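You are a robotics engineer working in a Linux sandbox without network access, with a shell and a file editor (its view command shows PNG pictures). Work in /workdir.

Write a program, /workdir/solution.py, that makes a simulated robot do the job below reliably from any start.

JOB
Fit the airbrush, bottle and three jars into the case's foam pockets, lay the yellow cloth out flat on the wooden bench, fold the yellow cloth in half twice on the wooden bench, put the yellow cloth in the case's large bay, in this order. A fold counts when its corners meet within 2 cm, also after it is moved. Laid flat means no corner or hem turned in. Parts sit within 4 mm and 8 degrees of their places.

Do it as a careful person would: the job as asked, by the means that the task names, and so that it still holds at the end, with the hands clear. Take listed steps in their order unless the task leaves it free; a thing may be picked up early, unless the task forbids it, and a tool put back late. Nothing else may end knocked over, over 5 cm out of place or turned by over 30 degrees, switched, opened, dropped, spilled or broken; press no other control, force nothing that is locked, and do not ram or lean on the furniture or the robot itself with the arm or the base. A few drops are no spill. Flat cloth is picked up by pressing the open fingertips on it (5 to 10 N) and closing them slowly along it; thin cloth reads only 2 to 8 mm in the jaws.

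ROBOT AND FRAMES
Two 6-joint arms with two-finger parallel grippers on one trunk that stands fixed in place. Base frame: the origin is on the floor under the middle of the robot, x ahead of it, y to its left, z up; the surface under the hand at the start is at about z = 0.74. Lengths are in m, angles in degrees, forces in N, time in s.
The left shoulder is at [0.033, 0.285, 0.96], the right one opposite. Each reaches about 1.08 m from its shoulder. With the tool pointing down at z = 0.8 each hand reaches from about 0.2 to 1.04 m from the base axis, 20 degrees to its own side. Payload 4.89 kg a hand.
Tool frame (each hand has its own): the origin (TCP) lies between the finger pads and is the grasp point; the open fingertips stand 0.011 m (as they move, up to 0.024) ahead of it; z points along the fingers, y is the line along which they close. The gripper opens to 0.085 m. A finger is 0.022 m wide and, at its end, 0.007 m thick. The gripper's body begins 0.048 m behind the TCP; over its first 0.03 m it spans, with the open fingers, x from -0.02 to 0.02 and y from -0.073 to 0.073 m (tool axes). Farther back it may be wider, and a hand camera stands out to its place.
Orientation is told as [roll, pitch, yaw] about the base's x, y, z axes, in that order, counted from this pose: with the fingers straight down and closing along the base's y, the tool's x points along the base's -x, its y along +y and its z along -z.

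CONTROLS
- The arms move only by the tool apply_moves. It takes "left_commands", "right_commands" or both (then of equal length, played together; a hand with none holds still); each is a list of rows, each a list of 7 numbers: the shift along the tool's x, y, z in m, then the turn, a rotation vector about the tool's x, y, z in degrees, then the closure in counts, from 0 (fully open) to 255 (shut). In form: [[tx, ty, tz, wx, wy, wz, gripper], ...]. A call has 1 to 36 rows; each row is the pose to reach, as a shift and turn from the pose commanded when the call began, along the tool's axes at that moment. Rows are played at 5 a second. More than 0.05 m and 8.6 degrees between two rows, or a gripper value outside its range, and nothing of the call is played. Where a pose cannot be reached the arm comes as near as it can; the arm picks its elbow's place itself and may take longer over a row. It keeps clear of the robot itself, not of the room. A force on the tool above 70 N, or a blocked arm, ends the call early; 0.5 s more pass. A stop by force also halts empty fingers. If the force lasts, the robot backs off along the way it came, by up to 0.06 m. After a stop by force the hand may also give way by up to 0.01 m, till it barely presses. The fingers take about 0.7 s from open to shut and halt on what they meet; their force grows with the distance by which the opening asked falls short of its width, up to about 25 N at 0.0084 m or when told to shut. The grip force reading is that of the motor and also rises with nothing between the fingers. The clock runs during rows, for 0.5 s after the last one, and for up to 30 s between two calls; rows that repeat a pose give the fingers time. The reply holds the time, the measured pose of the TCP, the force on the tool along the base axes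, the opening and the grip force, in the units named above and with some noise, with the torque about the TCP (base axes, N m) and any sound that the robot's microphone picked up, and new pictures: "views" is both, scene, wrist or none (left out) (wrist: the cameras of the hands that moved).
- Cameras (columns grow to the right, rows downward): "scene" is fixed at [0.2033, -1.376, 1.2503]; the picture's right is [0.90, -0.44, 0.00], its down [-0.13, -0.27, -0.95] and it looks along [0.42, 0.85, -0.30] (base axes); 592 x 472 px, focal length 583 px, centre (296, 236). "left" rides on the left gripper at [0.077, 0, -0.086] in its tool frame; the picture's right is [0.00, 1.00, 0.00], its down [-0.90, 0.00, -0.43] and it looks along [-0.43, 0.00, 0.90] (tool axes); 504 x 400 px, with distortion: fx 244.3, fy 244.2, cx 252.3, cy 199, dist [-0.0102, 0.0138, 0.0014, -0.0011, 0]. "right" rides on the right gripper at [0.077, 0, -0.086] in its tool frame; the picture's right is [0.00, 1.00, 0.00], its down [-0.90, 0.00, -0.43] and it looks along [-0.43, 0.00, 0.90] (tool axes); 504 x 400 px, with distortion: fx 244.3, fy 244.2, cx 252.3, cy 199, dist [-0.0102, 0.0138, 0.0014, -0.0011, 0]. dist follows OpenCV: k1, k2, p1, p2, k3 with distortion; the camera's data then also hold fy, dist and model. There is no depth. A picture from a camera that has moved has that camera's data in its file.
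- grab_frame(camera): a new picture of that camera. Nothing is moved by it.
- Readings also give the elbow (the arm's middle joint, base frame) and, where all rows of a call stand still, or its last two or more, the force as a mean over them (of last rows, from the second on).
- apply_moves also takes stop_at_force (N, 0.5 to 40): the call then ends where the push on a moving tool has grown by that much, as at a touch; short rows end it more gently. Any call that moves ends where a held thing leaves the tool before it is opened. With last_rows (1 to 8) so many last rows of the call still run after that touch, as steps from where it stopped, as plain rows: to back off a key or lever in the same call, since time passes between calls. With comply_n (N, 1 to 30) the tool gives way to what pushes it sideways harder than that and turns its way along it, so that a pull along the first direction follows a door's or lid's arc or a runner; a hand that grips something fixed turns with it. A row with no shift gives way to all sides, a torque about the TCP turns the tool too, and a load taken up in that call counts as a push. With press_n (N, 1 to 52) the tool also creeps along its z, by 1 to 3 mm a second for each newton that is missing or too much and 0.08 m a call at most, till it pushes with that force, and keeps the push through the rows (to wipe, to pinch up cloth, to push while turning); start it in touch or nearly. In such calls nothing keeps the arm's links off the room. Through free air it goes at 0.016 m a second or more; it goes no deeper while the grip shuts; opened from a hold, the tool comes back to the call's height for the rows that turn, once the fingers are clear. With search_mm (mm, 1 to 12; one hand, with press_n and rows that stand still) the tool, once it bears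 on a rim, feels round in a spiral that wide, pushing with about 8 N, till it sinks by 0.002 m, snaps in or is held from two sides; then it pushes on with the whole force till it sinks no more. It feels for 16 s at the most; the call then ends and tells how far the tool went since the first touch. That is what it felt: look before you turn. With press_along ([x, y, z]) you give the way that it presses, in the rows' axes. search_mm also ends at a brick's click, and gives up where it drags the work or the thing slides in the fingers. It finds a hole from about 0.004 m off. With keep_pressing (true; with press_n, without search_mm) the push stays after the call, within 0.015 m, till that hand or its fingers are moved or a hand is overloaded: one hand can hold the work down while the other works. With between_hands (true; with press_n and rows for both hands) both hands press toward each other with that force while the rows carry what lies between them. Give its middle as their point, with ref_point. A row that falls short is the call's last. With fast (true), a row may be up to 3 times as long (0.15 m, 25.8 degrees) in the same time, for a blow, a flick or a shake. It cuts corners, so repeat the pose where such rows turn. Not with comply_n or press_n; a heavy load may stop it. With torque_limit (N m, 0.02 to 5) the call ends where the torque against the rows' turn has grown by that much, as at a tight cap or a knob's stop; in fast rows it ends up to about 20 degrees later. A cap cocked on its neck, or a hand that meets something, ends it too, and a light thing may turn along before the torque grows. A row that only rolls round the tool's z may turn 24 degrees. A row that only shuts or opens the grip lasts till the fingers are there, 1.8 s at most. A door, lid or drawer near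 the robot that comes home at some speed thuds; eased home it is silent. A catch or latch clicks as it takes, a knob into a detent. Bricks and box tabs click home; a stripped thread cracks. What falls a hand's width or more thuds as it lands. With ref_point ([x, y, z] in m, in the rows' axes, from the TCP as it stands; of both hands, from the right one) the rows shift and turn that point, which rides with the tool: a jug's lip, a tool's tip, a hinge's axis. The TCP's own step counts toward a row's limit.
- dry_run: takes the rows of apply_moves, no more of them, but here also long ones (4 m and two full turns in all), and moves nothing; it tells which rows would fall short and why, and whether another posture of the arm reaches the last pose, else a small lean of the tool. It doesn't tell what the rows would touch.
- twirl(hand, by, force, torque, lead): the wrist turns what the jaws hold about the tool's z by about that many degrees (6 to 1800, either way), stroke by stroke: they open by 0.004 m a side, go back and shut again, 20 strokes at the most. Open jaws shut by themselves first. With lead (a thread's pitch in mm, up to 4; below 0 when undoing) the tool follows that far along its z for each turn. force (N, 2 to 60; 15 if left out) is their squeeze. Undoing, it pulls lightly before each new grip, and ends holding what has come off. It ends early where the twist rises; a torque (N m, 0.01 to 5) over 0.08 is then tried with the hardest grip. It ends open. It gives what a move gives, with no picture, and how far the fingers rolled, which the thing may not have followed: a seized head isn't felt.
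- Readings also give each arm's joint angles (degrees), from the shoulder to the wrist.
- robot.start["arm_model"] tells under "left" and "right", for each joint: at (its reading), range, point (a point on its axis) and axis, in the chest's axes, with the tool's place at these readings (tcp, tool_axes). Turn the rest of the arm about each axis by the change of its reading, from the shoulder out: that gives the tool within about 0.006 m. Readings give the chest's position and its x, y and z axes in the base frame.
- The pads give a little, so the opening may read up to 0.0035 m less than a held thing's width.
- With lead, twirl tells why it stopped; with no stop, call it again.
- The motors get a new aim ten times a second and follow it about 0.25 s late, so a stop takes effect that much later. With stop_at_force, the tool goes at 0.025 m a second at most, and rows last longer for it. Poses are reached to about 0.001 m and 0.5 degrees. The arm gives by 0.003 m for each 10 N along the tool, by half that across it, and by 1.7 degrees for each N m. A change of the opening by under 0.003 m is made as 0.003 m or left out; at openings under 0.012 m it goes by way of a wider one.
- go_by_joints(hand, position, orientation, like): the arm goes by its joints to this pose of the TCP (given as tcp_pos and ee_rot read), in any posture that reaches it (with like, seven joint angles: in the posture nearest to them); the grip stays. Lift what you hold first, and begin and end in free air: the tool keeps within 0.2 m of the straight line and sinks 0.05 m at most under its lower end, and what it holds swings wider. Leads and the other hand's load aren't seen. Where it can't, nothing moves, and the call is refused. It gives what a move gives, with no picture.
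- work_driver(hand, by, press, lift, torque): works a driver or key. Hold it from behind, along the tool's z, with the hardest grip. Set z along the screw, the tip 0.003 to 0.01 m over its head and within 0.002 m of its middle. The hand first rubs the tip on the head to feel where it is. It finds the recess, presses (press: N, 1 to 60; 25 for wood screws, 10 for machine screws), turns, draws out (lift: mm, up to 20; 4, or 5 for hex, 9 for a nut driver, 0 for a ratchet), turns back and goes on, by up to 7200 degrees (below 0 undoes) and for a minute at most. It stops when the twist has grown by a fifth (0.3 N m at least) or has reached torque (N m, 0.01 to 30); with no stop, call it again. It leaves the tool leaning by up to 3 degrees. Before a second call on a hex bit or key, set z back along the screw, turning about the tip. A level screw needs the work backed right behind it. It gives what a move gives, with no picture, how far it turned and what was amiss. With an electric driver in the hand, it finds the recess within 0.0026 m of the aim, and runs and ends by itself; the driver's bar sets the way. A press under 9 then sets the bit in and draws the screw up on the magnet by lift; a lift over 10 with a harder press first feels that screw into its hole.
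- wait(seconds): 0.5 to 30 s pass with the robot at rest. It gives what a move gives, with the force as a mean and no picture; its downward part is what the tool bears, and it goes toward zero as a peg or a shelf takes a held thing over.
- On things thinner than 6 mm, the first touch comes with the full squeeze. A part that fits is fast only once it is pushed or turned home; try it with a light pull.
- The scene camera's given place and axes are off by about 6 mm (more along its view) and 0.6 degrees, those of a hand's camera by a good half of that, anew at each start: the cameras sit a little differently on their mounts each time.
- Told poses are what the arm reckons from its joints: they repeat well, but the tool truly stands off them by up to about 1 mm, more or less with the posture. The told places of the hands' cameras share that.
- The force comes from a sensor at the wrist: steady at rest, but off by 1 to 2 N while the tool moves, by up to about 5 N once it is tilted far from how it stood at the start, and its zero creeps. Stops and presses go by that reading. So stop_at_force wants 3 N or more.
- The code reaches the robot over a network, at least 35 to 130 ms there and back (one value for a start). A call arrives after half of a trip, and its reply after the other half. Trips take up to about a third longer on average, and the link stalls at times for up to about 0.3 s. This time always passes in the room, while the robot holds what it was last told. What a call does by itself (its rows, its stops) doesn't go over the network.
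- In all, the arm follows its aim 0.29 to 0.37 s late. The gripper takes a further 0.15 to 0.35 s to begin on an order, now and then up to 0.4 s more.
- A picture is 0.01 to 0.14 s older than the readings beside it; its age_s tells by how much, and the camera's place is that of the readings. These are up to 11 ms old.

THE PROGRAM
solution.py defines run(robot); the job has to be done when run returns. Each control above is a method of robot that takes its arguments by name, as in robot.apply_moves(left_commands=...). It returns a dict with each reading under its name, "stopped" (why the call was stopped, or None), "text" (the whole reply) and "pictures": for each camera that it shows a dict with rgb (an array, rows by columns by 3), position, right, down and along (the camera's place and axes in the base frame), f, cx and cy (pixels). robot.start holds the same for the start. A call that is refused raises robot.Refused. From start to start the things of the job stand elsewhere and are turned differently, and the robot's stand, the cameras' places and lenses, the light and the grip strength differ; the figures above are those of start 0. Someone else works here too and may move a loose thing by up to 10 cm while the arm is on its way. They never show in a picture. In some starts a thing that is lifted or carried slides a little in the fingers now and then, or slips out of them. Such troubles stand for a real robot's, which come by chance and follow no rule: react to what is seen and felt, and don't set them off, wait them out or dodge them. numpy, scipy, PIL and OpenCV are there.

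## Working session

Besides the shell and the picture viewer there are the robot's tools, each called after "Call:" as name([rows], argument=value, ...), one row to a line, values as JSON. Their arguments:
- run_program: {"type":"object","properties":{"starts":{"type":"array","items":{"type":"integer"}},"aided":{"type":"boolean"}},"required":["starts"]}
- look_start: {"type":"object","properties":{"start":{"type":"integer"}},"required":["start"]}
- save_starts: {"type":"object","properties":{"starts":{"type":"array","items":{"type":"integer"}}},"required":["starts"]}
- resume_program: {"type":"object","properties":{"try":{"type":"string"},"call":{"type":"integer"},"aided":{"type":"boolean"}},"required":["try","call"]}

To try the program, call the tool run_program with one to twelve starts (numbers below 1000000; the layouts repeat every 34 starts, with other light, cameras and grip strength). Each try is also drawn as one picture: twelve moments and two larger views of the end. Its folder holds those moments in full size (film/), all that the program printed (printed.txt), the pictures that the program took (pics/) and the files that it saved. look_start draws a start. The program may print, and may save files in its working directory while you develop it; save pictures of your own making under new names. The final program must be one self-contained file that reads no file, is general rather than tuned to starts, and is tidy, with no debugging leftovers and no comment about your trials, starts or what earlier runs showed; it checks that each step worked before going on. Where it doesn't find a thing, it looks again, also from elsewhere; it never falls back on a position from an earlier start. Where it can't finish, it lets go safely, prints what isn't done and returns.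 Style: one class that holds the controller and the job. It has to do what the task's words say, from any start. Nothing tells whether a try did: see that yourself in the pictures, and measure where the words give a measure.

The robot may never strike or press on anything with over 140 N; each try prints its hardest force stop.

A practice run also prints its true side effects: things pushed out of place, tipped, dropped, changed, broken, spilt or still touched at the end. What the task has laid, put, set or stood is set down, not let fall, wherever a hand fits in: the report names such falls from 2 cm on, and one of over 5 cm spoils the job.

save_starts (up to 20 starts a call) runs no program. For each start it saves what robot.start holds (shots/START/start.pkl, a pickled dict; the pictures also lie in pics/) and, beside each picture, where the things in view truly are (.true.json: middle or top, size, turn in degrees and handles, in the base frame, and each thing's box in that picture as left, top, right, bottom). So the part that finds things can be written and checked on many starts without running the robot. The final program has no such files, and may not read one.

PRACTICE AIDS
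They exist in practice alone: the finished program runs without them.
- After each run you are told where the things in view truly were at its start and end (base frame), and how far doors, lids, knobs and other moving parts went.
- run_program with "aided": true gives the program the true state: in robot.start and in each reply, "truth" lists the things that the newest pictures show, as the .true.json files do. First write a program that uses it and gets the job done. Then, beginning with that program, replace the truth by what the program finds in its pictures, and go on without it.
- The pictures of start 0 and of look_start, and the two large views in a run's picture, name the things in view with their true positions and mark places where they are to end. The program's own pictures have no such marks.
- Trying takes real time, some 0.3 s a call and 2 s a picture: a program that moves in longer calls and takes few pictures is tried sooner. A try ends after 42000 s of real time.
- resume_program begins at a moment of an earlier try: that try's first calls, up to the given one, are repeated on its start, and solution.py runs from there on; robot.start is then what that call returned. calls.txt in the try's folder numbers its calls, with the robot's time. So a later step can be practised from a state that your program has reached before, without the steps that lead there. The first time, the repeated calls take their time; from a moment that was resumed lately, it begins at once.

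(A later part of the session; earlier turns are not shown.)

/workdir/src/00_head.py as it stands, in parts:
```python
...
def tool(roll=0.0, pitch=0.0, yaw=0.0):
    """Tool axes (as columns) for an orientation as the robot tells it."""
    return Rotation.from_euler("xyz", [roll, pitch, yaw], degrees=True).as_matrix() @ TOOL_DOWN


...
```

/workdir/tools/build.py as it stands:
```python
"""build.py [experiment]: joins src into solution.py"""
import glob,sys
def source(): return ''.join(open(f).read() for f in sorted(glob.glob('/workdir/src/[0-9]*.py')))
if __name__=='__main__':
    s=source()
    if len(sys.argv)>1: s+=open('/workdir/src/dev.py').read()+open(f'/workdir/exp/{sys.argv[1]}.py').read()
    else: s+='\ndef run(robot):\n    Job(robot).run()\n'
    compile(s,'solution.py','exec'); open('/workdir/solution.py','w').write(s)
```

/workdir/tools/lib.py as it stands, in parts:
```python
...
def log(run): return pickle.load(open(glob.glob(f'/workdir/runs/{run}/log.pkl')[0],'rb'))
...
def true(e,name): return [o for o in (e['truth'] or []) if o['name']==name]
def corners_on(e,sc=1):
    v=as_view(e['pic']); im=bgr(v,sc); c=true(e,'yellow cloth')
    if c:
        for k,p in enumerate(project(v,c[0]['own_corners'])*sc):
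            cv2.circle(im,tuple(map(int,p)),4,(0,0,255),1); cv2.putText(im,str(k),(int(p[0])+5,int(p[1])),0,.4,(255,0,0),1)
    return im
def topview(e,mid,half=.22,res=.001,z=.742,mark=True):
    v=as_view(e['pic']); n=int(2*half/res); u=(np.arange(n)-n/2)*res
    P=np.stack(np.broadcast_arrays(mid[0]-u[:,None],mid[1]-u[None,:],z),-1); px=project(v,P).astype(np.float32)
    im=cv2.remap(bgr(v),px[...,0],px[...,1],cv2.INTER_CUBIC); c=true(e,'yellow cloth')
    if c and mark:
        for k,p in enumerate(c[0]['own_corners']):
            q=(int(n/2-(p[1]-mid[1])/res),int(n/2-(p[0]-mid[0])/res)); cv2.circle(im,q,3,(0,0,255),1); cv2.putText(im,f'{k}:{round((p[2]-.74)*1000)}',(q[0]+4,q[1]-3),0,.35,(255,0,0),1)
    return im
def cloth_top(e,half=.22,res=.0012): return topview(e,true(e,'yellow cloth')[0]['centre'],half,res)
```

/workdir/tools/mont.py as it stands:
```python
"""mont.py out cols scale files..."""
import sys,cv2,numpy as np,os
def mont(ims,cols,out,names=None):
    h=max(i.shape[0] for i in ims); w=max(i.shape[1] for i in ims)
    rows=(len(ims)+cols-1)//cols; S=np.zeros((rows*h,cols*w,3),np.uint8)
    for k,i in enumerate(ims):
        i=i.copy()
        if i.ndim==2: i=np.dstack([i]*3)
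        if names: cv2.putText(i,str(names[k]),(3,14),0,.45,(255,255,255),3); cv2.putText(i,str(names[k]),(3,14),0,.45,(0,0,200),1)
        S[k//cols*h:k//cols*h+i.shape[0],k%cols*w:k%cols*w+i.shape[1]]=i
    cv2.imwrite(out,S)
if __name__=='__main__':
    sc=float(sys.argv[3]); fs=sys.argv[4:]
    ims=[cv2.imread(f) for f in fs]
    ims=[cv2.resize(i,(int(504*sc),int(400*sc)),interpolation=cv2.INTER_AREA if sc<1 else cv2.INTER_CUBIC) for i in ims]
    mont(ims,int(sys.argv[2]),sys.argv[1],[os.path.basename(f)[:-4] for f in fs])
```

```bash
cd /workdir && cat > tools/show.sh <<'E'
#!/bin/bash
# show.sh run "regex" starts...
r=$1; re=$2; shift 2
for s in "$@"; do echo == $s; grep -E "^($re)" /workdir/runs/${r}_start$s/dev.txt | sed -E 's/array//g; s/np.float64//g; s/([0-9]\.[0-9]{4})[0-9]+/\1/g; s/ +/ /g; s/0\./\./g; s/AIR hold \(.*\]\)\)/ hold/' | cut -c1-150; done
E
chmod +x tools/show.sh; tools/show.sh 008 "PINCH|LAID|FOLD|CARRY|SET|STRETCH" 12 148;  tools/show.sh 008 "PINCH|AIR span" 80 114 6 46; tools/show.sh 008 "bite|lost|AIR" 38 46
```

```text
== 12
LAID .5 [.278 .333 .303 .269 .064 .408] [.001 .005 .002 .015]
PINCH V 0 (2, 1) [.0024, .0019] [([-.011, -.015, -.035]), ([-.024, .012, -.045])]
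STRETCH .2991 .3071 [-.256 -.056 -.036 -.31 ] [ .765 -.015 .74 ] 0 .0370
LAID .93 [.284 .327 .337 .309 .442 .445] [.001 .001 .001 .001]
PINCH V 1 (2, 1) [.0, .0024] [([-.063, -.008, -.044]), ([-.034, -.007, -.045])]
LAID .91 [.303 .319 .327 .335 .466 .441] [.001 .001 .001 .001]
PINCH V 2 (2, 1) [.0032, .0024] [([-.001, .002, -.023]), ([-. , -.004, -.025])]
STRETCH .2552 .2642 [-.311 -.025 -.023 -.295] [ .795 -.015 .74 ] 0 .0370
LAID .95 [.307 .291 .323 .336 .46 .427] [.001 .001 .001 .001]
PINCH V 0 (3, 0) [.0024, .0024] [([-.007, .015, -.04 ]), ([-.007, -.016, -.039])]
STRETCH .3049 .3115 [-.04 -.295 -.304 -.04 ] [ .51 -. .74] -180 5.5511e-17
LAID 1.0 [.331 .329 .329 .336 .468 .469] [.001 .001 .001 .001]
FOLD 0 [.0024, .0024] [-.176 -.168 -.169 -.176] [-.008 -.004 .006 -.001]
FOLD1 [ . . . .002 .007 -.002 .335 .009 -.004 .338 -.001 -.002]
FOLD 0 [.0032] [-.179 -.189 -.191 -.181] [ .007 .026 .005 -.025]
FOLD2 [ . . . -.003 .057 . -.023 .032 . -.016 .02 . ]
CARRY 0 .0056 [-.232 -.032 -.026 -.025] .2444
SET [ . . . -.015 .062 -.001 -.038 .052 -.001 -.021 .042 -.001]
== 148
LAID .56 [.296 .295 .18 .334 .156 .414] [.001 .017 .006 .001]
PINCH V 1 (3, 0) [.0029, .0019] [([-.013, .002, -.04 ]), ([-.008, -.009, -.04 ])]
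STRETCH .2447 .2505 [-.039 -.33 -.303 -.041] [ .78 -.015 .74 ] 0 .0370
LAID .99 [.307 .328 .334 .325 .446 .468] [.001 .005 .001 .001]
PINCH V 2 (3, 0) [.0029, .0029] [([-.001, . , -.025]), ([-.001, .002, -.024])]
STRETCH .2602 .2647 [-.024 -.281 -.306 -.024] [ .795 -.015 .74 ] 0 .0370
LAID .98 [.309 .328 .317 .311 .447 .447] [.001 .005 .001 .001]
PINCH V 0 (2, 1) [.0024, .0024] [([-.008, .017, -.038]), ([-.011, -.019, -.038])]
STRETCH .2986 .3015 [-.305 -.038 -.039 -.299] [ .51 -. .74] -180 5.5511e-17
LAID 1.0 [.333 .335 .323 .32 .47 .457] [.001 .005 .001 .003]
FOLD 0 [.0024, .0024] [-.172 -.175 -.174 -.162] [ .004 .002 -.005 .001]
FOLD1 [ . . . . -.005 .006 .333 -.004 .011 .32 .014 .009]
FOLD 0 [.0043] [-.171 -.172 -.166 -.16 ] [ .015 .015 -.022 -.017]
FOLD2 [ . . . .011 .001 -.001 -.005 -.004 .011 .011 .009 .013]
CARRY 1 .0056 [-.011 -.02 -.01 -.006] .0209
SET [ . . . .023 -.012 .002 -.044 -.023 .001 -.015 .006 .005]
== 80
AIR span .3688 [(3, .056), (1, .039)] -.1892
PINCH V 2 (3, 2) [.0, .0036] [([-.02 , -.005, -.044]), ([-.001, .001, -.018])]
PINCH V 0 (3, 0) [.0, .0023] [([-.053, -.003, -.044]), ([-.024, .03 , -.031])]
PINCH V 1 (3, 0) [.0, .0021] [([-.063, .001, -.036]), ([-.055, .006, -.027])]
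PINCH V 2 (3, 0) [.0, .0021] [([-.014, -.01 , -.045]), ([ . , . , -.024])]
PINCH V 0 (3, 0) [.0, .0031] [([-.066, -.012, -.043]), ([-.02 , .021, -.035])]
== 114
AIR span .3433 [(3, .032), (1, .074)] -.2415
PINCH V 0 (3, 0) [.0, .0] [([-.02 , -.013, -.044]), ([-.05 , .012, -.046])]
PINCH V 1 (3, 0) [.0027, .0] [([-.021, -.007, -.031]), ([-.055, -.002, -.046])]
PINCH V 2 (3, 0) [.0031, .0] [([-.001, .002, -.011]), ([-.044, . , -.046])]
PINCH V 0 (3, 0) [.0, .0023] [([-.024, -.023, -.039]), ([-.009, .014, -.038])]
PINCH V 1 (3, 0) [.0035, .0027] [([-.013, .007, -.055]), ([-.068, -.013, -.047])]
== 6
AIR span .3549 [(3, .042), (1, .042)] -.2098
PINCH V 0 (1, 0) [.0031, .0029] [([-.007, -.018, -.041]), ([-.012, .015, -.035])]
PINCH V 1 (1, 0) [.0031, .0019] [([-.016, .006, -.032]), ([-.013, -.008, -.034])]
PINCH V 2 (1, 0) [.0029, .0] [([-.012, . , -.036]), ([-.04 , -.002, -.042])]
PINCH V 0 (1, 0) [.0031, .0029] [([-.013, -.028, -.036]), ([-.011, .017, -.038])]
PINCH V 1 (1, 0) [.0036, .0019] [([-.012, .007, -.042]), ([-.01 , -.008, -.037])]
== 46
AIR span .3699 [(3, .063), (1, .048)] -.2374
== 38
bite True .0064
AIR 0 len .2049 .206 true low [-.059 .023 .243] held (1, .032) .0064
 hold False .0 (0, .134) [-.057 -.059 .105]
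AIR 1 len .1949 .241 true low [-.048 .03 .249] held (1, .03) .0044
 hold False .0 (0, .179) [-.077 .052 .153]
AIR 2 len .2449 .24 true low [-.048 .026 .25 ] held (1, .032) .0044
 hold False .0 (0, .136) [-.091 -.058 .083]
AIR 3 len .1999 .243 true low [-.041 .027 .251] held (1, .032) .0044
 hold False .0 (0, .183) [-.082 .052 .155]
AIR 4 len .2449 .237 true low [-.046 .026 .252] held (1, .033) .0044
 hold False .0 (0, .128) [-.084 -.053 .081]
AIR span .2575 [(0, .128), (1, .033)] -.0612
== 46
bite True .0019
AIR 0 len .4349 .403 true low [ .021 -.002 .449] held (1, .037) .0019
 hold False .0 (0, .1) [-.071 -.056 .043]
AIR 1 len .4049 .412 true low [ .048 -.022 .449] held (1, .039) .0019
 hold True .0019 (3, .067) [ .053 -.01 .04 ]
AIR span .3699 [(3, .063), (1, .048)] -.2374
```

```bash
cd /workdir && python3 - <<'E'
exec(open('/workdir/tools/lib.py').read())
ims=[];nm=[]
for s,n in ((12,9),(148,9),(46,1),(80,1),(114,1),(6,2)):
    L=log(f'008_start{s}'); ks=[k for k,e in enumerate(L) if e['tag'] in('laid','fold1','fold2','set')][:n]
    for k in ks: ims.append(cloth_top(L[k],.22,.0016)); nm.append(f'{s}:{k} {L[k]["tag"]}')
mont(ims,5,'v/a.png',nm)
E
```

```text
(no output)
```

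View /workdir/v/a.png

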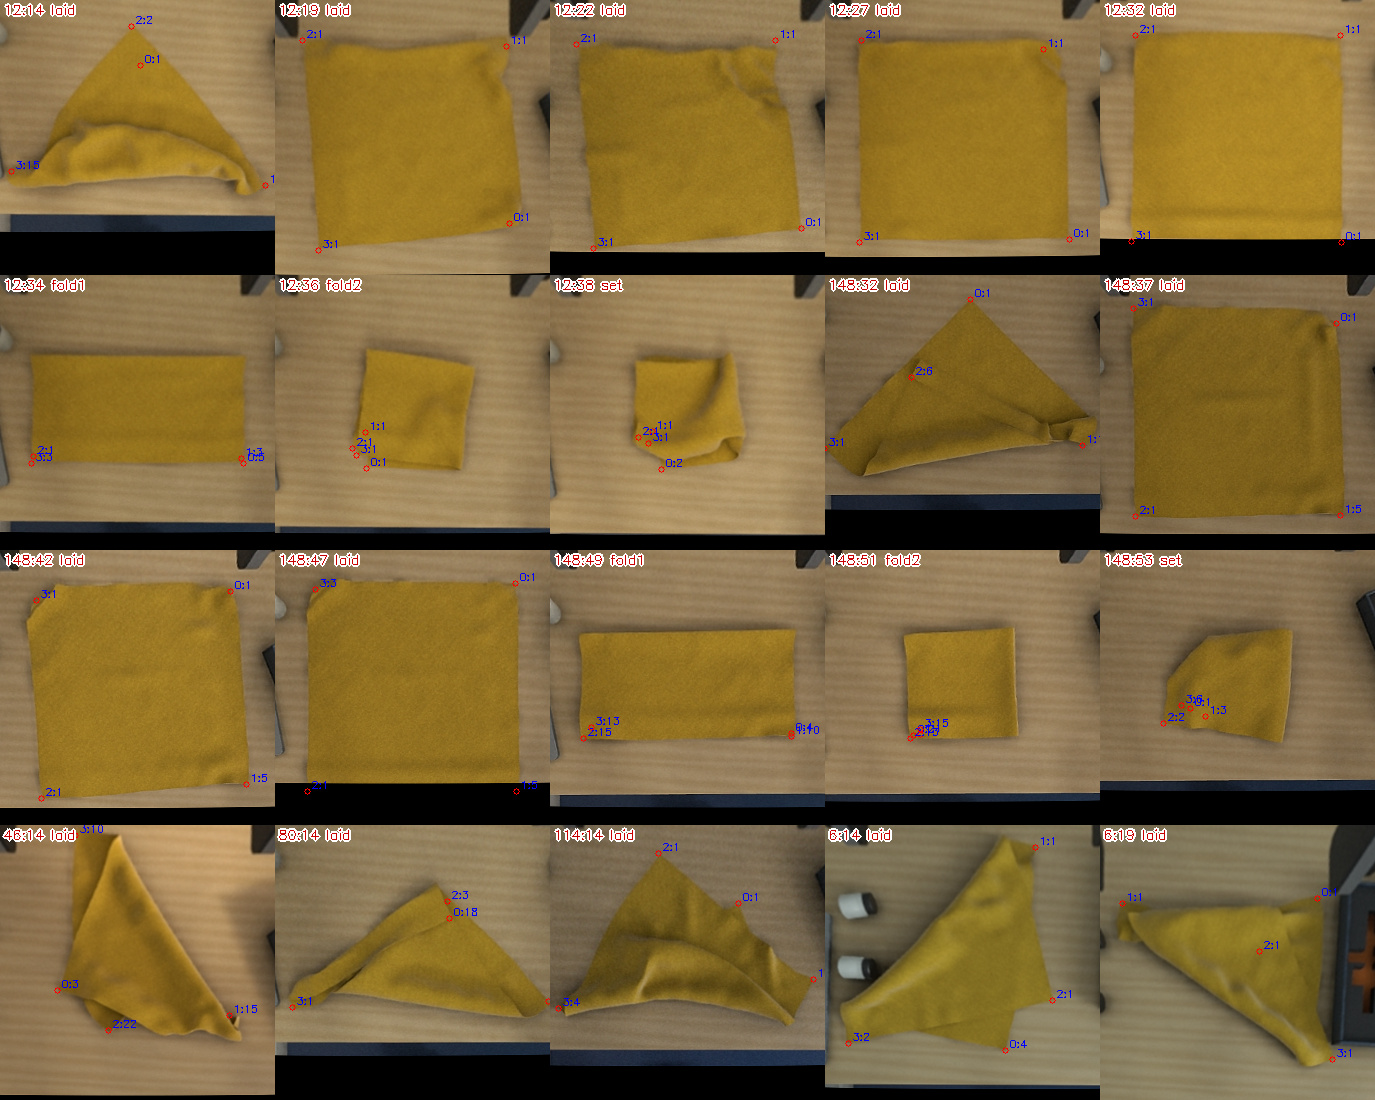

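```bash
cd /workdir
python3 - <<'E'
exec(open('/workdir/tools/lib.py').read())
ims=[];nm=[]
for s,k,c in ((148,37,3),(148,42,3),(148,47,3),(12,22,2),(12,22,1),(12,27,1)):
    e=log(f'008_start{s}')[k]; ims.append(topview(e,true(e,'yellow cloth')[0]['own_corners'][c],.06,.0005)); nm.append(f'{s}:{k}')
for s,k0 in ((38,2),(46,2)):
    L=log(f'008_start{s}')
    for k in range(k0,k0+5): ims.append(cv2.resize(np.ascontiguousarray(corners_on(L[k],1)[::-1,::-1][60:360,102:402]),(240,240))); nm.append(f'{s}:{k}')
    ims.append(np.zeros((240,240,3),np.uint8)); nm.append('')
    for k in range(k0,k0+4):
        e=L[k]; h='left' if e['cam']=='right' else 'right'; C=np.array(true(e,'yellow cloth')[0]['own_corners']); r=e['reading']; print(s,k,((C[C[:,2].argmin()]-r[h+'_tcp_pos'])@tool(*r[h+'_ee_rot'])).round(3))
mont(ims,6,'v/a.png',nm)
E
```

```text
38 2 [-0.062  0.005  0.232]
38 3 [-0.062  0.011  0.238]
38 4 [-0.064  0.017  0.241]
38 5 [-0.059  0.023  0.243]
46 2 [-0.     0.01   0.447]
46 3 [ 0.024 -0.     0.45 ]
46 4 [0.02  0.003 0.45 ]
46 5 [ 0.021 -0.002  0.449]
```

View /workdir/v/a.png

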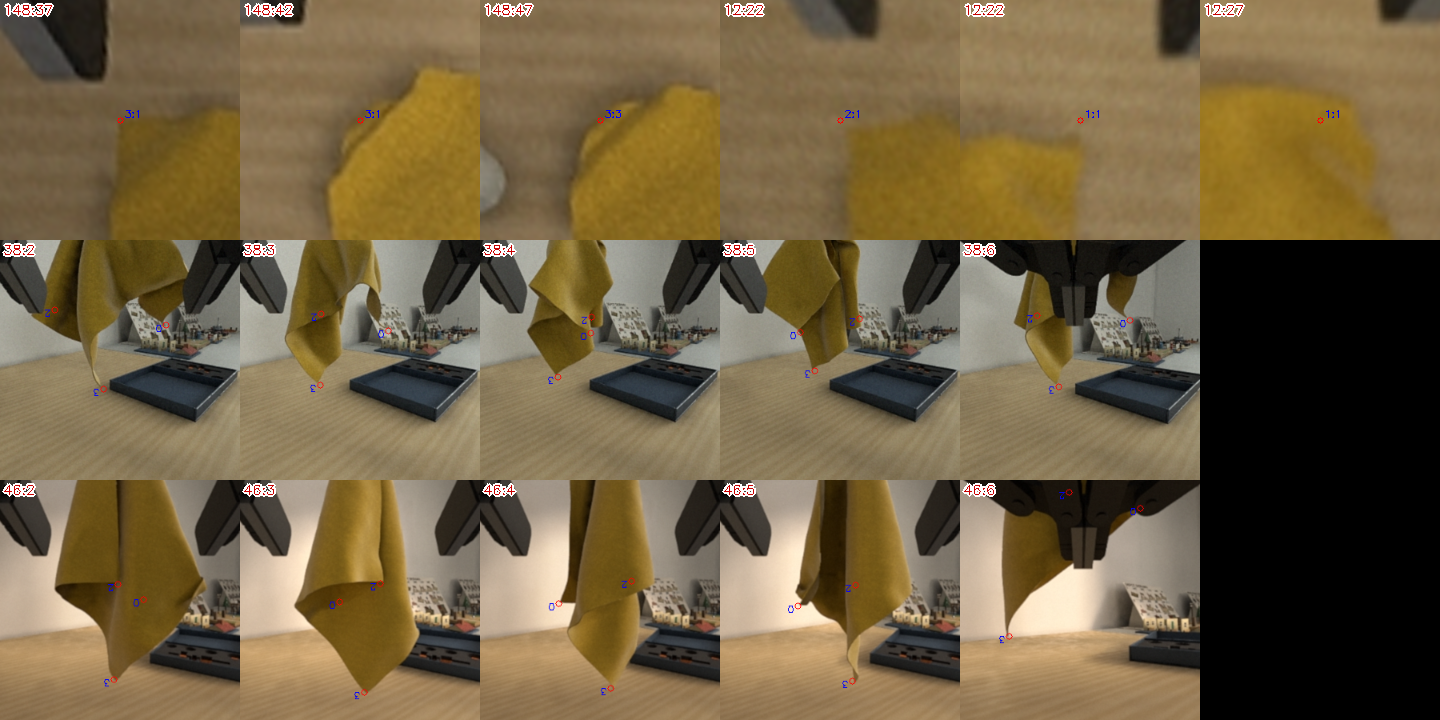

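```bash
cd /workdir && ls && ls src exp tools runs && wc -l src/* exp/*
```

```text
exp
pics
runs
shots
solution.py
src
start0
tools
v
exp:
c1.py
c2.py
c3.py
c4.py
c5.py
common.py

runs:
003_start0
004_start12
004_start16
005_start10
005_start12
005_start14
005_start16
005_start18
005_start20
005_start39
005_start5
006_start1
006_start12
006_start14
006_start16
006_start18
006_start20
006_start5
006_start8
007_start12
007_start16
007_start39
007_start46
007_start5
007_start50
008_start114
008_start12
008_start148
008_start38
008_start46
008_start6
008_start80

src:
00_head.py
05_camera.py
06_colour.py
10_class.py
20_arm.py
30_motion.py
60_space.py
70_air.py
75_lay.py
dev.py

tools:
build.py
dry.py
fake.py
lib.py
mont.py
sheet.py
show.sh
t_ik.py
t_space.py
t_wall.py
   83 src/00_head.py
   40 src/05_camera.py
   59 src/06_colour.py
   15 src/10_class.py
   93 src/20_arm.py
  127 src/30_motion.py
   16 src/60_space.py
  125 src/70_air.py
   97 src/75_lay.py
   44 src/dev.py
   37 exp/c1.py
   63 exp/c2.py
   35 exp/c3.py
   56 exp/c4.py
   61 exp/c5.py
   59 exp/common.py
 1010 total
```

```bash
cd /workdir && cat src/00_head.py src/05_camera.py src/06_colour.py src/10_class.py src/20_arm.py
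```

```text
"""Packs an airbrush kit into its case, then spreads, folds and stows the yellow cloth."""
import itertools
from types import SimpleNamespace as Record

import cv2
import numpy as np
from scipy import ndimage, optimize
from scipy.spatial.transform import Rotation

HANDS = ("left", "right")
OTHER = {"left": "right", "right": "left"}
UP = np.array([0.0, 0.0, 1.0])
TOOL_DOWN = np.diag([-1.0, 1.0, -1.0])
FULL_OPENING = 0.0853
CAMERA_PLACE = np.array([0.077, 0.0, -0.086])
HAND_BALLS = np.array([[0.08, 0, -0.095, 0.032], [0.05, 0, -0.125, 0.03], [0, 0.045, -0.06, 0.028],
                       [0, -0.045, -0.06, 0.028], [0, 0.035, -0.01, 0.022], [0, -0.035, -0.01, 0.022],
                       [0, 0, 0.005, 0.02]])
FINGER_REACH = 0.0238

CLOTH_SIDE = 0.33
HANG_HEIGHT = 0.52
HOLDS_CLOTH = 0.0007


class Trouble(Exception):
    """A step that can't be done."""


def unit(v):
    v = np.asarray(v, float)
    return v / max(np.linalg.norm(v), 1e-12)


def norm(v):
    return float(np.linalg.norm(v))


def wrap(degrees):
    return (degrees + 180.0) % 360.0 - 180.0


def turn(axis, degrees):
    return Rotation.from_rotvec(unit(axis) * degrees, degrees=True).as_matrix()


def tool(roll=0.0, pitch=0.0, yaw=0.0):
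    """Tool axes (as columns) for an orientation as the robot tells it."""
    return Rotation.from_euler("xyz", [roll, pitch, yaw], degrees=True).as_matrix() @ TOOL_DOWN


def heading(v):
    return float(np.degrees(np.arctan2(v[1], v[0])))


def toward(degrees):
    return np.array([np.cos(np.radians(degrees)), np.sin(np.radians(degrees)), 0.0])


def at_height(p, z):
    return np.array([p[0], p[1], z], float)


def angle_about(axis, a, b):
    """Angle from a to b round the axis."""
    a, b = a - axis * (a @ axis), b - axis * (b @ axis)
    return float(np.degrees(np.arctan2(axis @ np.cross(a, b), a @ b)))


def gap_between(balls, others):
    return float(np.min(np.linalg.norm(balls[:, None, :3] - others[None, :, :3], axis=2) - balls[:, 3:] - others[:, 3]))


def box_at(middle, yaw, size, top):
    return Record(middle=at_height(middle, 0), yaw=yaw, half=np.array(size[:2]) / 2, top=top)


def outside(box, points):
    """Level distance of points from an upright box, below zero inside it."""
    local = np.abs((np.asarray(points)[..., :2] - box.middle[:2]) @ turn(UP, box.yaw)[:2, :2]) - box.half
    return np.linalg.norm(np.maximum(local, 0), axis=-1) + np.minimum(local.max(axis=-1), 0)


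def project(view, points):
    """Pixels of points given in the base frame."""
    q = (np.asarray(points, float) - view.origin) @ view.axes
    depth = np.maximum(q[..., 2], 1e-3)
    x, y = np.clip(q[..., 0] / depth, -3, 3), np.clip(q[..., 1] / depth, -3, 3)
    k1, k2, p1, p2, k3 = view.dist
    r2 = x * x + y * y
    gain = 1 + r2 * (k1 + r2 * (k2 + r2 * k3))
    return np.stack([view.fx * (x * gain + 2 * p1 * x * y + p2 * (r2 + 2 * x * x)) + view.cx,
                     view.fy * (y * gain + p1 * (r2 + 2 * y * y) + 2 * p2 * x * y) + view.cy], axis=-1)


def rays(view, pixels):
    """Unit directions, in the base frame, that pixels look along."""
    pixels = np.asarray(pixels, float)
    matrix = np.array([[view.fx, 0, view.cx], [0, view.fy, view.cy], [0, 0, 1]])
    flat = cv2.undistortPoints(pixels.reshape(-1, 1, 2), matrix, view.dist).reshape(-1, 2)
    d = np.c_[flat, np.ones(len(flat))] @ view.axes.T
    return (d / np.linalg.norm(d, axis=1, keepdims=True)).reshape(pixels.shape[:-1] + (3,))


def on_plane(view, pixels, z):
    d = rays(view, pixels)
    return view.origin + d * ((z - view.origin[2]) / np.minimum(d[..., 2:], -1e-3))


def meet(origins, directions):
    """The point nearest to several rays, and its mean distance from them."""
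    across = [np.eye(3) - np.outer(d, d) for d in directions]
    point = np.linalg.lstsq(np.vstack(across), np.concatenate([a @ o for a, o in zip(across, origins)]), rcond=None)[0]
    return point, float(np.mean([norm(a @ (point - o)) for a, o in zip(across, origins)]))


def as_view(picture):
    axes = np.column_stack([picture["right"], picture["down"], picture["along"]])
    return Record(rgb=np.ascontiguousarray(picture["rgb"]), origin=np.array(picture["position"], float),
                  axes=Rotation.from_matrix(axes).as_matrix(), fx=picture["f"], fy=picture.get("fy", picture["f"]),
                  cx=picture["cx"], cy=picture["cy"], dist=np.array(picture.get("dist", np.zeros(5)), float))


def add_colours(view):
    """Gives a view its brightness and its red and blue tints, the tints counted from those of the wood."""
    soft = cv2.GaussianBlur(view.rgb.astype(np.float32), (0, 0), 0.8) + 2
    light = soft[..., 1]
    red, blue = np.log(soft[..., 0] / light), np.log(soft[..., 2] / light)
    woody = (light > 60) & (blue < -0.19) & (blue > -0.6) & (red > 0.02) & (red < 0.32)
    wood = [np.median(c[woody]) for c in (red, blue, light)] if woody.sum() > 5000 else (0.15, -0.32, 120.0)
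    view.red, view.blue, view.light = red - wood[0], blue - wood[1], light / wood[2]
    return view


def disc(radius):
    return cv2.getStructuringElement(cv2.MORPH_ELLIPSE, (2 * radius + 1, 2 * radius + 1))


def opened(mask, radius):
    return cv2.morphologyEx(mask.astype(np.uint8), cv2.MORPH_OPEN, disc(radius)) > 0


def closed(mask, radius):
    return cv2.morphologyEx(mask.astype(np.uint8), cv2.MORPH_CLOSE, disc(radius)) > 0


def grown(mask, radius):
    return cv2.dilate(mask.astype(np.uint8), disc(radius)) > 0


def patches(mask, least):
    """The mask's connected patches of at least so many pixels, the largest first."""
    count, labels, stats, _ = cv2.connectedComponentsWithStats(mask.astype(np.uint8))
    order = sorted(range(1, count), key=lambda k: -stats[k, cv2.CC_STAT_AREA])
    return [labels == k for k in order if stats[k, cv2.CC_STAT_AREA] >= least]


def sample(image, pixels, outside=0.0):
    """The image's values at pixel positions of any shape."""
    pixels = np.asarray(pixels)
    return ndimage.map_coordinates(np.asarray(image, np.float32), [pixels[..., 1], pixels[..., 0]], order=1, cval=outside)


def own_fingers(view):
    """Mask of the dark gripper in its own camera's picture."""
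    dark = (view.light < 0.55) & (view.blue > -0.1)
    dark[:222] = False
    return grown(opened(dark, 2), 3)


def yellow(view):
    """Mask of the yellow cloth."""
    hue = (view.red > -0.2) & (view.red < 0.1 - 0.2 * view.blue) & (view.red < 0.26)
    sure = opened(hue & (view.blue < -0.45) & (view.light > 0.25), 2)
    likely = opened(hue & (view.blue < -0.24) & (view.light > 0.06), 1)
    mask = np.zeros_like(likely)
    for patch in patches(likely, 40):
        if (patch & sure).sum() > 0.1 * patch.sum():
            mask |= patch
    return ndimage.binary_fill_holes(closed(mask, 3))


class Job:
    """The robot's controller and the job that it does."""

    def __init__(self, robot):
        self.robot = robot
        self.reading = dict(robot.start)
        self.closure = {hand: 0 for hand in HANDS}
        self.mount = {hand: np.zeros(6) for hand in HANDS}
        self.top = 0.74
        self.bench = None
        self.boxes = {}
        self.arms = {}
        for hand in HANDS:
            self.measure_arm(hand)

    # ------------------------------------------------------------------ arm geometry

    def measure_arm(self, hand):
        model = self.robot.start["arm_model"][hand]
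        chest = np.array(self.robot.start["chest position"])
        real = [0, 1, 3, 4, 5, 6]
        point = np.array(model["point"])[real] + chest
        axis = np.array(model["axis"])[real]
        tcp, axes = np.array(model["tcp"]) + chest, np.array(model["tool_axes"]).T
        across = unit(axis[1] * [1, 1, 0])
        ahead = np.cross(across, UP)
        in_plane = lambda v: np.hypot(v @ ahead, v[2])
        arm = Record(base=point[0], side=float((point[4] - point[0]) @ across),
                     upper=in_plane(point[2] - point[1]), fore=in_plane(point[3] - point[2]),
                     wrist=abs((point[5] - point[4]) @ axis[4]), hand=float((tcp - point[4]) @ axes[:, 2]),
                     limits=np.array(model["range"])[real], zero=np.zeros(6),
                     sign=np.sign([axis[0][2], 1, 1, axis[3] @ across, axis[4] @ ahead, axis[5] @ axes[:, 2]]))
        self.arms[hand] = arm
        arm.zero = np.array(model["at"])[real] - self.posture(hand, tcp, axes, wrapped=False).joints

    def posture(self, hand, p, R, wrapped=True):
        """Elbow-up joint angles and link ends for a tool pose; None where it is out of reach."""
        arm = self.arms[hand]
        z = R[:, 2]
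        centre = p - arm.hand * z
        span = norm((centre - arm.base)[:2])
        if span < abs(arm.side) + 0.08:
            return None
        swing = heading(centre - arm.base) - np.degrees(np.arcsin(arm.side / span))
        ahead, across = toward(swing), toward(swing + 90)
        link = unit(np.cross(z, across))
        wrist = centre - arm.wrist * link - arm.side * across
        out, rise = (wrist - arm.base) @ ahead, wrist[2] - arm.base[2]
        cos_bend = (out ** 2 + rise ** 2 - arm.upper ** 2 - arm.fore ** 2) / (2 * arm.upper * arm.fore)
        if abs(cos_bend) > 1:
            return None
        bend = np.arccos(cos_bend)
        lift = np.arctan2(rise, out) + np.arctan2(arm.fore * np.sin(bend), arm.upper + arm.fore * cos_bend)
        elbow = arm.base + arm.upper * (np.cos(lift) * ahead + np.sin(lift) * UP)
        dip = angle_about(across, ahead, link) + np.degrees(lift - bend)
        joints = arm.zero + arm.sign * [swing, -np.degrees(lift), np.degrees(bend), dip,
                                        angle_about(link, np.cross(across, link), z),
                                        angle_about(z, link, -R[:, 0])]
        if wrapped:
            middle = arm.limits.mean(axis=1)
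            joints = middle + wrap(joints - middle)
        return Record(joints=joints, elbow=elbow, wrist=wrist, knuckle=centre - arm.wrist * link, centre=centre,
                      across=across, link=link)

    def outline(self, hand, p, R, margin=4.0):
        """The arm at a pose as balls (x, y, z, radius), from the shoulder out; None where the pose is awkward."""
        arm, q = self.arms[hand], self.posture(hand, p, R)
        if q is None or np.any(q.joints < arm.limits[:, 0] + margin) or np.any(q.joints > arm.limits[:, 1] - margin):
            return None
        if q.joints[2] < 2 + 3 * margin or abs(q.joints[4] - 90) > 72:
            return None
        side, z = arm.side * q.across, R[:, 2]
        links = [(arm.base + side, q.elbow + side, 0.06, 5), (q.elbow, q.wrist, 0.055, 7),
                 (q.wrist, q.knuckle, 0.05, 3), (q.knuckle - 0.015 * q.link, q.centre, 0.048, 3),
                 (q.centre - 0.015 * z, p - 0.09 * z, 0.047, 5)]
        balls = [np.c_[np.linspace(a, b, count), np.full(count, radius)] for a, b, radius, count in links]
        return np.vstack(balls + [np.c_[p + HAND_BALLS[:, :3] @ R.T, HAND_BALLS[:, 3]]])

    def room(self, hand, p, R, margin=4.0):
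        """Clearance of the arm from the bench, what stands on it, the walls and the robot; -1 if out of reach."""
        balls = self.outline(hand, p, R, margin)
        if balls is None:
            return -1.0
        x, y, z, radius = balls[8:-3].T
        gaps = [z - self.top, np.maximum(x - 0.15, z - 0.9), self.bench.left - y, self.bench.far - x]
        gaps += [np.hypot(np.maximum(outside(box, balls[8:-3]), 0), np.maximum(z - box.top, 0)) for box in self.boxes.values()]
        upper_arm, wrist = balls[:4], balls[15:]
        return float(min(np.min(np.array(gaps) - radius), gap_between(upper_arm, wrist)))

    def apart(self, poses):
        """Clearance between the two arms; a hand that isn't named stays where it is."""
        balls = [self.outline(hand, *poses.get(hand, self.pose(hand)), margin=-2.0) for hand in HANDS]
        return -1.0 if balls[0] is None or balls[1] is None else gap_between(*balls)

    def leeway(self, rows):
        """The least clearance of any kind along planned rows; -1 where a wrist would have to unwind."""
        total = len(next(iter(rows.values())))
        least, rolls = 1.0, None
        for k in sorted({*range(0, total, 1 + total // 12), total - 1}):
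            poses = {hand: rows[hand][k] for hand in rows}
            least = min(least, self.apart(poses), *(self.room(hand, *poses[hand], margin=2.0) for hand in poses))
            if least <= -1:
                break
            before, rolls = rolls, np.array([self.posture(hand, *poses[hand]).joints[5] for hand in poses])
            if before is not None and np.abs(rolls - before).max() > 180:
                return -1.0
        return least
```

```bash
cd /workdir && cat src/30_motion.py src/60_space.py src/dev.py
```

```text
    # ------------------------------------------------------------------ motion

    def pose(self, hand):
        return np.array(self.reading[hand + "_tcp_pos"], float), tool(*self.reading[hand + "_ee_rot"])

    def opening(self, hand):
        return float(self.reading[hand + "_gripper_width"])

    def force(self, hand):
        return np.array(self.reading[hand + "_ft_force"], float)

    def between(self, hand, start, end):
        """The straight way from one pose to another, rolling the wrist the way that its range allows."""
        (p0, R0), (p1, R1) = start, end
        local = R0.T @ R1
        axis = np.cross(UP, local[:, 2])
        swing = unit(axis) * np.degrees(np.arctan2(norm(axis), local[2, 2]))
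        twist = heading((Rotation.from_rotvec(-swing, degrees=True).as_matrix() @ local)[:, 0])
        place = lambda t, roll: (p0 + t * (p1 - p0),
                                 R0 @ Rotation.from_rotvec(t * swing, degrees=True).as_matrix() @ turn(UP, t * roll))
        postures = [self.posture(hand, *place(t, twist)) for t in np.linspace(0, 1, 9)]
        rolls = np.array([q.joints[5] for q in postures if q is not None])
        if len(rolls) > 1:
            extra = (rolls[-1] - rolls[0]) - wrap(np.diff(rolls)).sum()
            twist += 360.0 * round(extra / 360.0) * self.arms[hand].sign[5]
        return (lambda t: place(t, twist)), norm(p1 - p0), norm(swing), abs(twist)

    def plan(self, targets, speed, turn_speed=38.0):
        """Poses, row by row, that take the hands through their waypoints together, easing in and out."""
        legs = {}
        for hand, points in targets.items():
            points = [self.pose(hand)] + list(points)
            legs[hand] = [self.between(hand, a, b) for a, b in zip(points, points[1:])]
        count = max(len(leg) for leg in legs.values())
        lasts = [max(max(leg[k][1] / speed, np.hypot(leg[k][2], leg[k][3]) / turn_speed, 1e-4)
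                     for leg in legs.values() if k < len(leg)) for k in range(count)]
        ends = np.concatenate([[0], np.cumsum(lasts)])
        steps = int(np.ceil(ends[-1] * 5))
        pace = np.array([0.5] + [1.0] * (steps - 1) + [0.5, 0.15]) if steps > 1 else np.array([0.8, 0.2])
        rows = {hand: [] for hand in targets}
        for moment in np.cumsum(pace) / pace.sum() * ends[-1]:
            k = int(min(np.searchsorted(ends, moment, side="right") - 1, count - 1))
            for hand, leg in legs.items():
                rows[hand].append(leg[k][0](min((moment - ends[k]) / lasts[k], 1.0)) if k < len(leg) else leg[-1][0](1.0))
        return rows

    def play(self, poses, closures=None, **options):
        """Plays rows of absolute poses; True where all of them were played."""
        total = len(next(iter(poses.values())))
        calls = int(np.ceil(total / 36))
        origin = {hand: self.pose(hand) for hand in poses}
        for chunk in np.array_split(np.arange(total), calls):
            commands = {}
            for hand, rows in poses.items():
                p0, R0 = origin[hand]
                grips = (closures or {}).get(hand) or [self.closure[hand]] * total
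                commands[hand + "_commands"] = [
                    [*map(float, R0.T @ (rows[k][0] - p0)),
                     *map(float, Rotation.from_matrix(R0.T @ rows[k][1]).as_rotvec(degrees=True)), int(grips[k])]
                    for k in chunk]
                origin[hand] = rows[chunk[-1]]
                self.closure[hand] = int(grips[chunk[-1]])
            reply = self.robot.apply_moves(**commands, **options)
            self.reading.update(reply)
            if reply["stopped"] or "out of reach" in reply["text"]:
                return False
        return True

    def move(self, targets, speed=0.22, opening=None, turn_speed=38.0, **options):
        """Takes each hand in targets through its list of poses; the jaws go to the opening on the way."""
        if opening is not None:
            for hand in targets:
                self.closure[hand] = self.counts(opening)
        return self.play(self.plan(targets, speed, turn_speed), **options)

    def hurry(self, targets, **options):
        """A brisk move, for empty hands in free air."""
        return self.move(targets, speed=0.38, turn_speed=70.0, fast=True, **options)

    def travel(self, goals, brisk=False, **options):
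        """Takes the hands to their goals by the first of a few ways that keeps clear of everything."""
        raised = lambda pose, z: (at_height(pose[0], max(pose[0][2], self.top + z)), pose[1])
        ways = [[{hand: [goal] for hand, goal in goals.items()}]]
        for z in (0.18, 0.3):
            ways.append([{hand: [raised(self.pose(hand), z), raised(goal, z), goal] for hand, goal in goals.items()}])
        ways.append([{hand: [raised(self.pose(hand), 0.18), self.park(hand), raised(goal, 0.18), goal]
                      for hand, goal in goals.items()}])
        best = None
        for way in ways:
            least = self.leeway(self.plan(way[0], 0.22))
            if best is None or least > best[0] + 0.003:
                best = (least, way[0])
            if least > 0.012:
                break
        return self.hurry(best[1], **options) if brisk else self.move(best[1], **options)

    def park(self, hand):
        side = 1 if hand == "left" else -1
        return np.array([0.45, 0.38 * side, self.top + 0.28]), tool(yaw=-45 * side)

    def go(self, hand, p=None, R=None, **options):
        here, axes = self.pose(hand)
        return self.move({hand: [(here if p is None else np.asarray(p, float), axes if R is None else R)]}, **options)

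    def shift(self, hands, by, **options):
        return self.move({hand: [(self.pose(hand)[0] + by, self.pose(hand)[1])] for hand in hands}, **options)

    @staticmethod
    def counts(opening):
        return int(round(np.clip(255 * (1 - opening / FULL_OPENING), 0, 255)))

    def jaws(self, hands, opening, rows=1, **options):
        """Takes the jaws to an opening, over so many rows."""
        closures = {hand: [round(c) for c in np.linspace(self.closure[hand], self.counts(opening), rows + 1)[1:]]
                    for hand in hands}
        return self.play({hand: [self.pose(hand)] * rows for hand in hands}, closures, **options)

    def rest(self, seconds=0.5):
        self.reading.update(self.robot.wait(seconds=seconds))

    def look(self, camera):
        """A new picture, with the camera's place corrected by what is known of its mount."""
        self.reading_extra = self.robot.grab_frame(camera=camera)
        view = add_colours(as_view(self.reading_extra["pictures"][camera]))
        view.camera = camera
        return view

    # ------------------------------------------------------------------ room on the bench

    def free(self, points, lowest=0.0, edge=True):
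        """Level distance of points from the bench's ends and from all that stands higher than so much on it."""
        x, y = points[..., 0], points[..., 1]
        gaps = [self.bench.far - x, self.bench.left - y, y - self.bench.right] + [x - self.bench.near] * edge
        return np.min(gaps + [outside(box, points) for box in self.boxes.values() if box.top > self.top + lowest], axis=0)

    def bench_grid(self, step):
        x, y = np.mgrid[max(self.bench.near, 0.3):1.0:step, -0.45:0.55:step]
        return np.column_stack([x.ravel(), y.ravel(), np.full(x.size, self.top)])

    def within_reach(self, hand, points, nearest=0.33, farthest=0.88):
        span = np.linalg.norm((points - self.arms[hand].base)[..., :2], axis=-1)
        return (span > nearest) & (span < farthest)



import pickle, time, sys
LOG = open('dev.txt', 'w', buffering=1)
def say(*a): print(*a, file=LOG)
np.set_printoptions(precision=3, suppress=True, linewidth=200)
class Dev(Job):
    def __init__(s, robot):
        s.log = []; s.t0 = time.time()
        super().__init__(robot)
        s.T = robot.start.get('truth')
    def look(s, camera, tag=''):
        v = super().look(camera)
        s.T = s.reading_extra.get('truth', s.T)
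        s.log.append(dict(cam=camera, tag=tag, pic=s.reading_extra['pictures'][camera], truth=s.reading_extra.get('truth'),
                          reading={k: x for k, x in s.reading.items() if k not in ('pictures', 'text', 'arm_model', 'truth')}))
        return v
    def play(s, poses, closures=None, **o):
        lee = s.leeway(poses) if s.bench else 0
        ok = super().play(poses, closures, **o)
        r = s.reading
        say('   [%.0f/%.0f]' % (r['clock'], time.time() - s.t0), ' | '.join(f"{h[0]} {r[h+'_tcp_pos']} {r[h+'_ee_rot']} w={r[h+'_gripper_width']} F={r[h+'_ft_force']}" for h in poses), 'lee %.3f' % lee, (r['stopped'] or '')[:70],
              *[l[:150] for l in r['text'].split('\n') if 'out of reach' in l or 'sound' in l or 'heard' in l])
        return ok
    def true(s, name):
        return [o for o in s.T if o['name'] == name]
    def cloth(s, cam='scene', tag=''):
        s.look(cam, tag); c = s.true('yellow cloth')[0]
        say('CLOTH', tag, {k: c[k] for k in c if k not in ('name', 'box', 'corners')})
        return np.array(c['own_corners'])
    def save(s):
        pickle.dump(s.log, open('log.pkl', 'wb'))


def run(robot):
    j = Dev(robot)
    try:
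        experiment(j)
    except Exception as e:
        import traceback; say(traceback.format_exc()); print('ERR', repr(e)[:120])
    finally:
        j.save()
```

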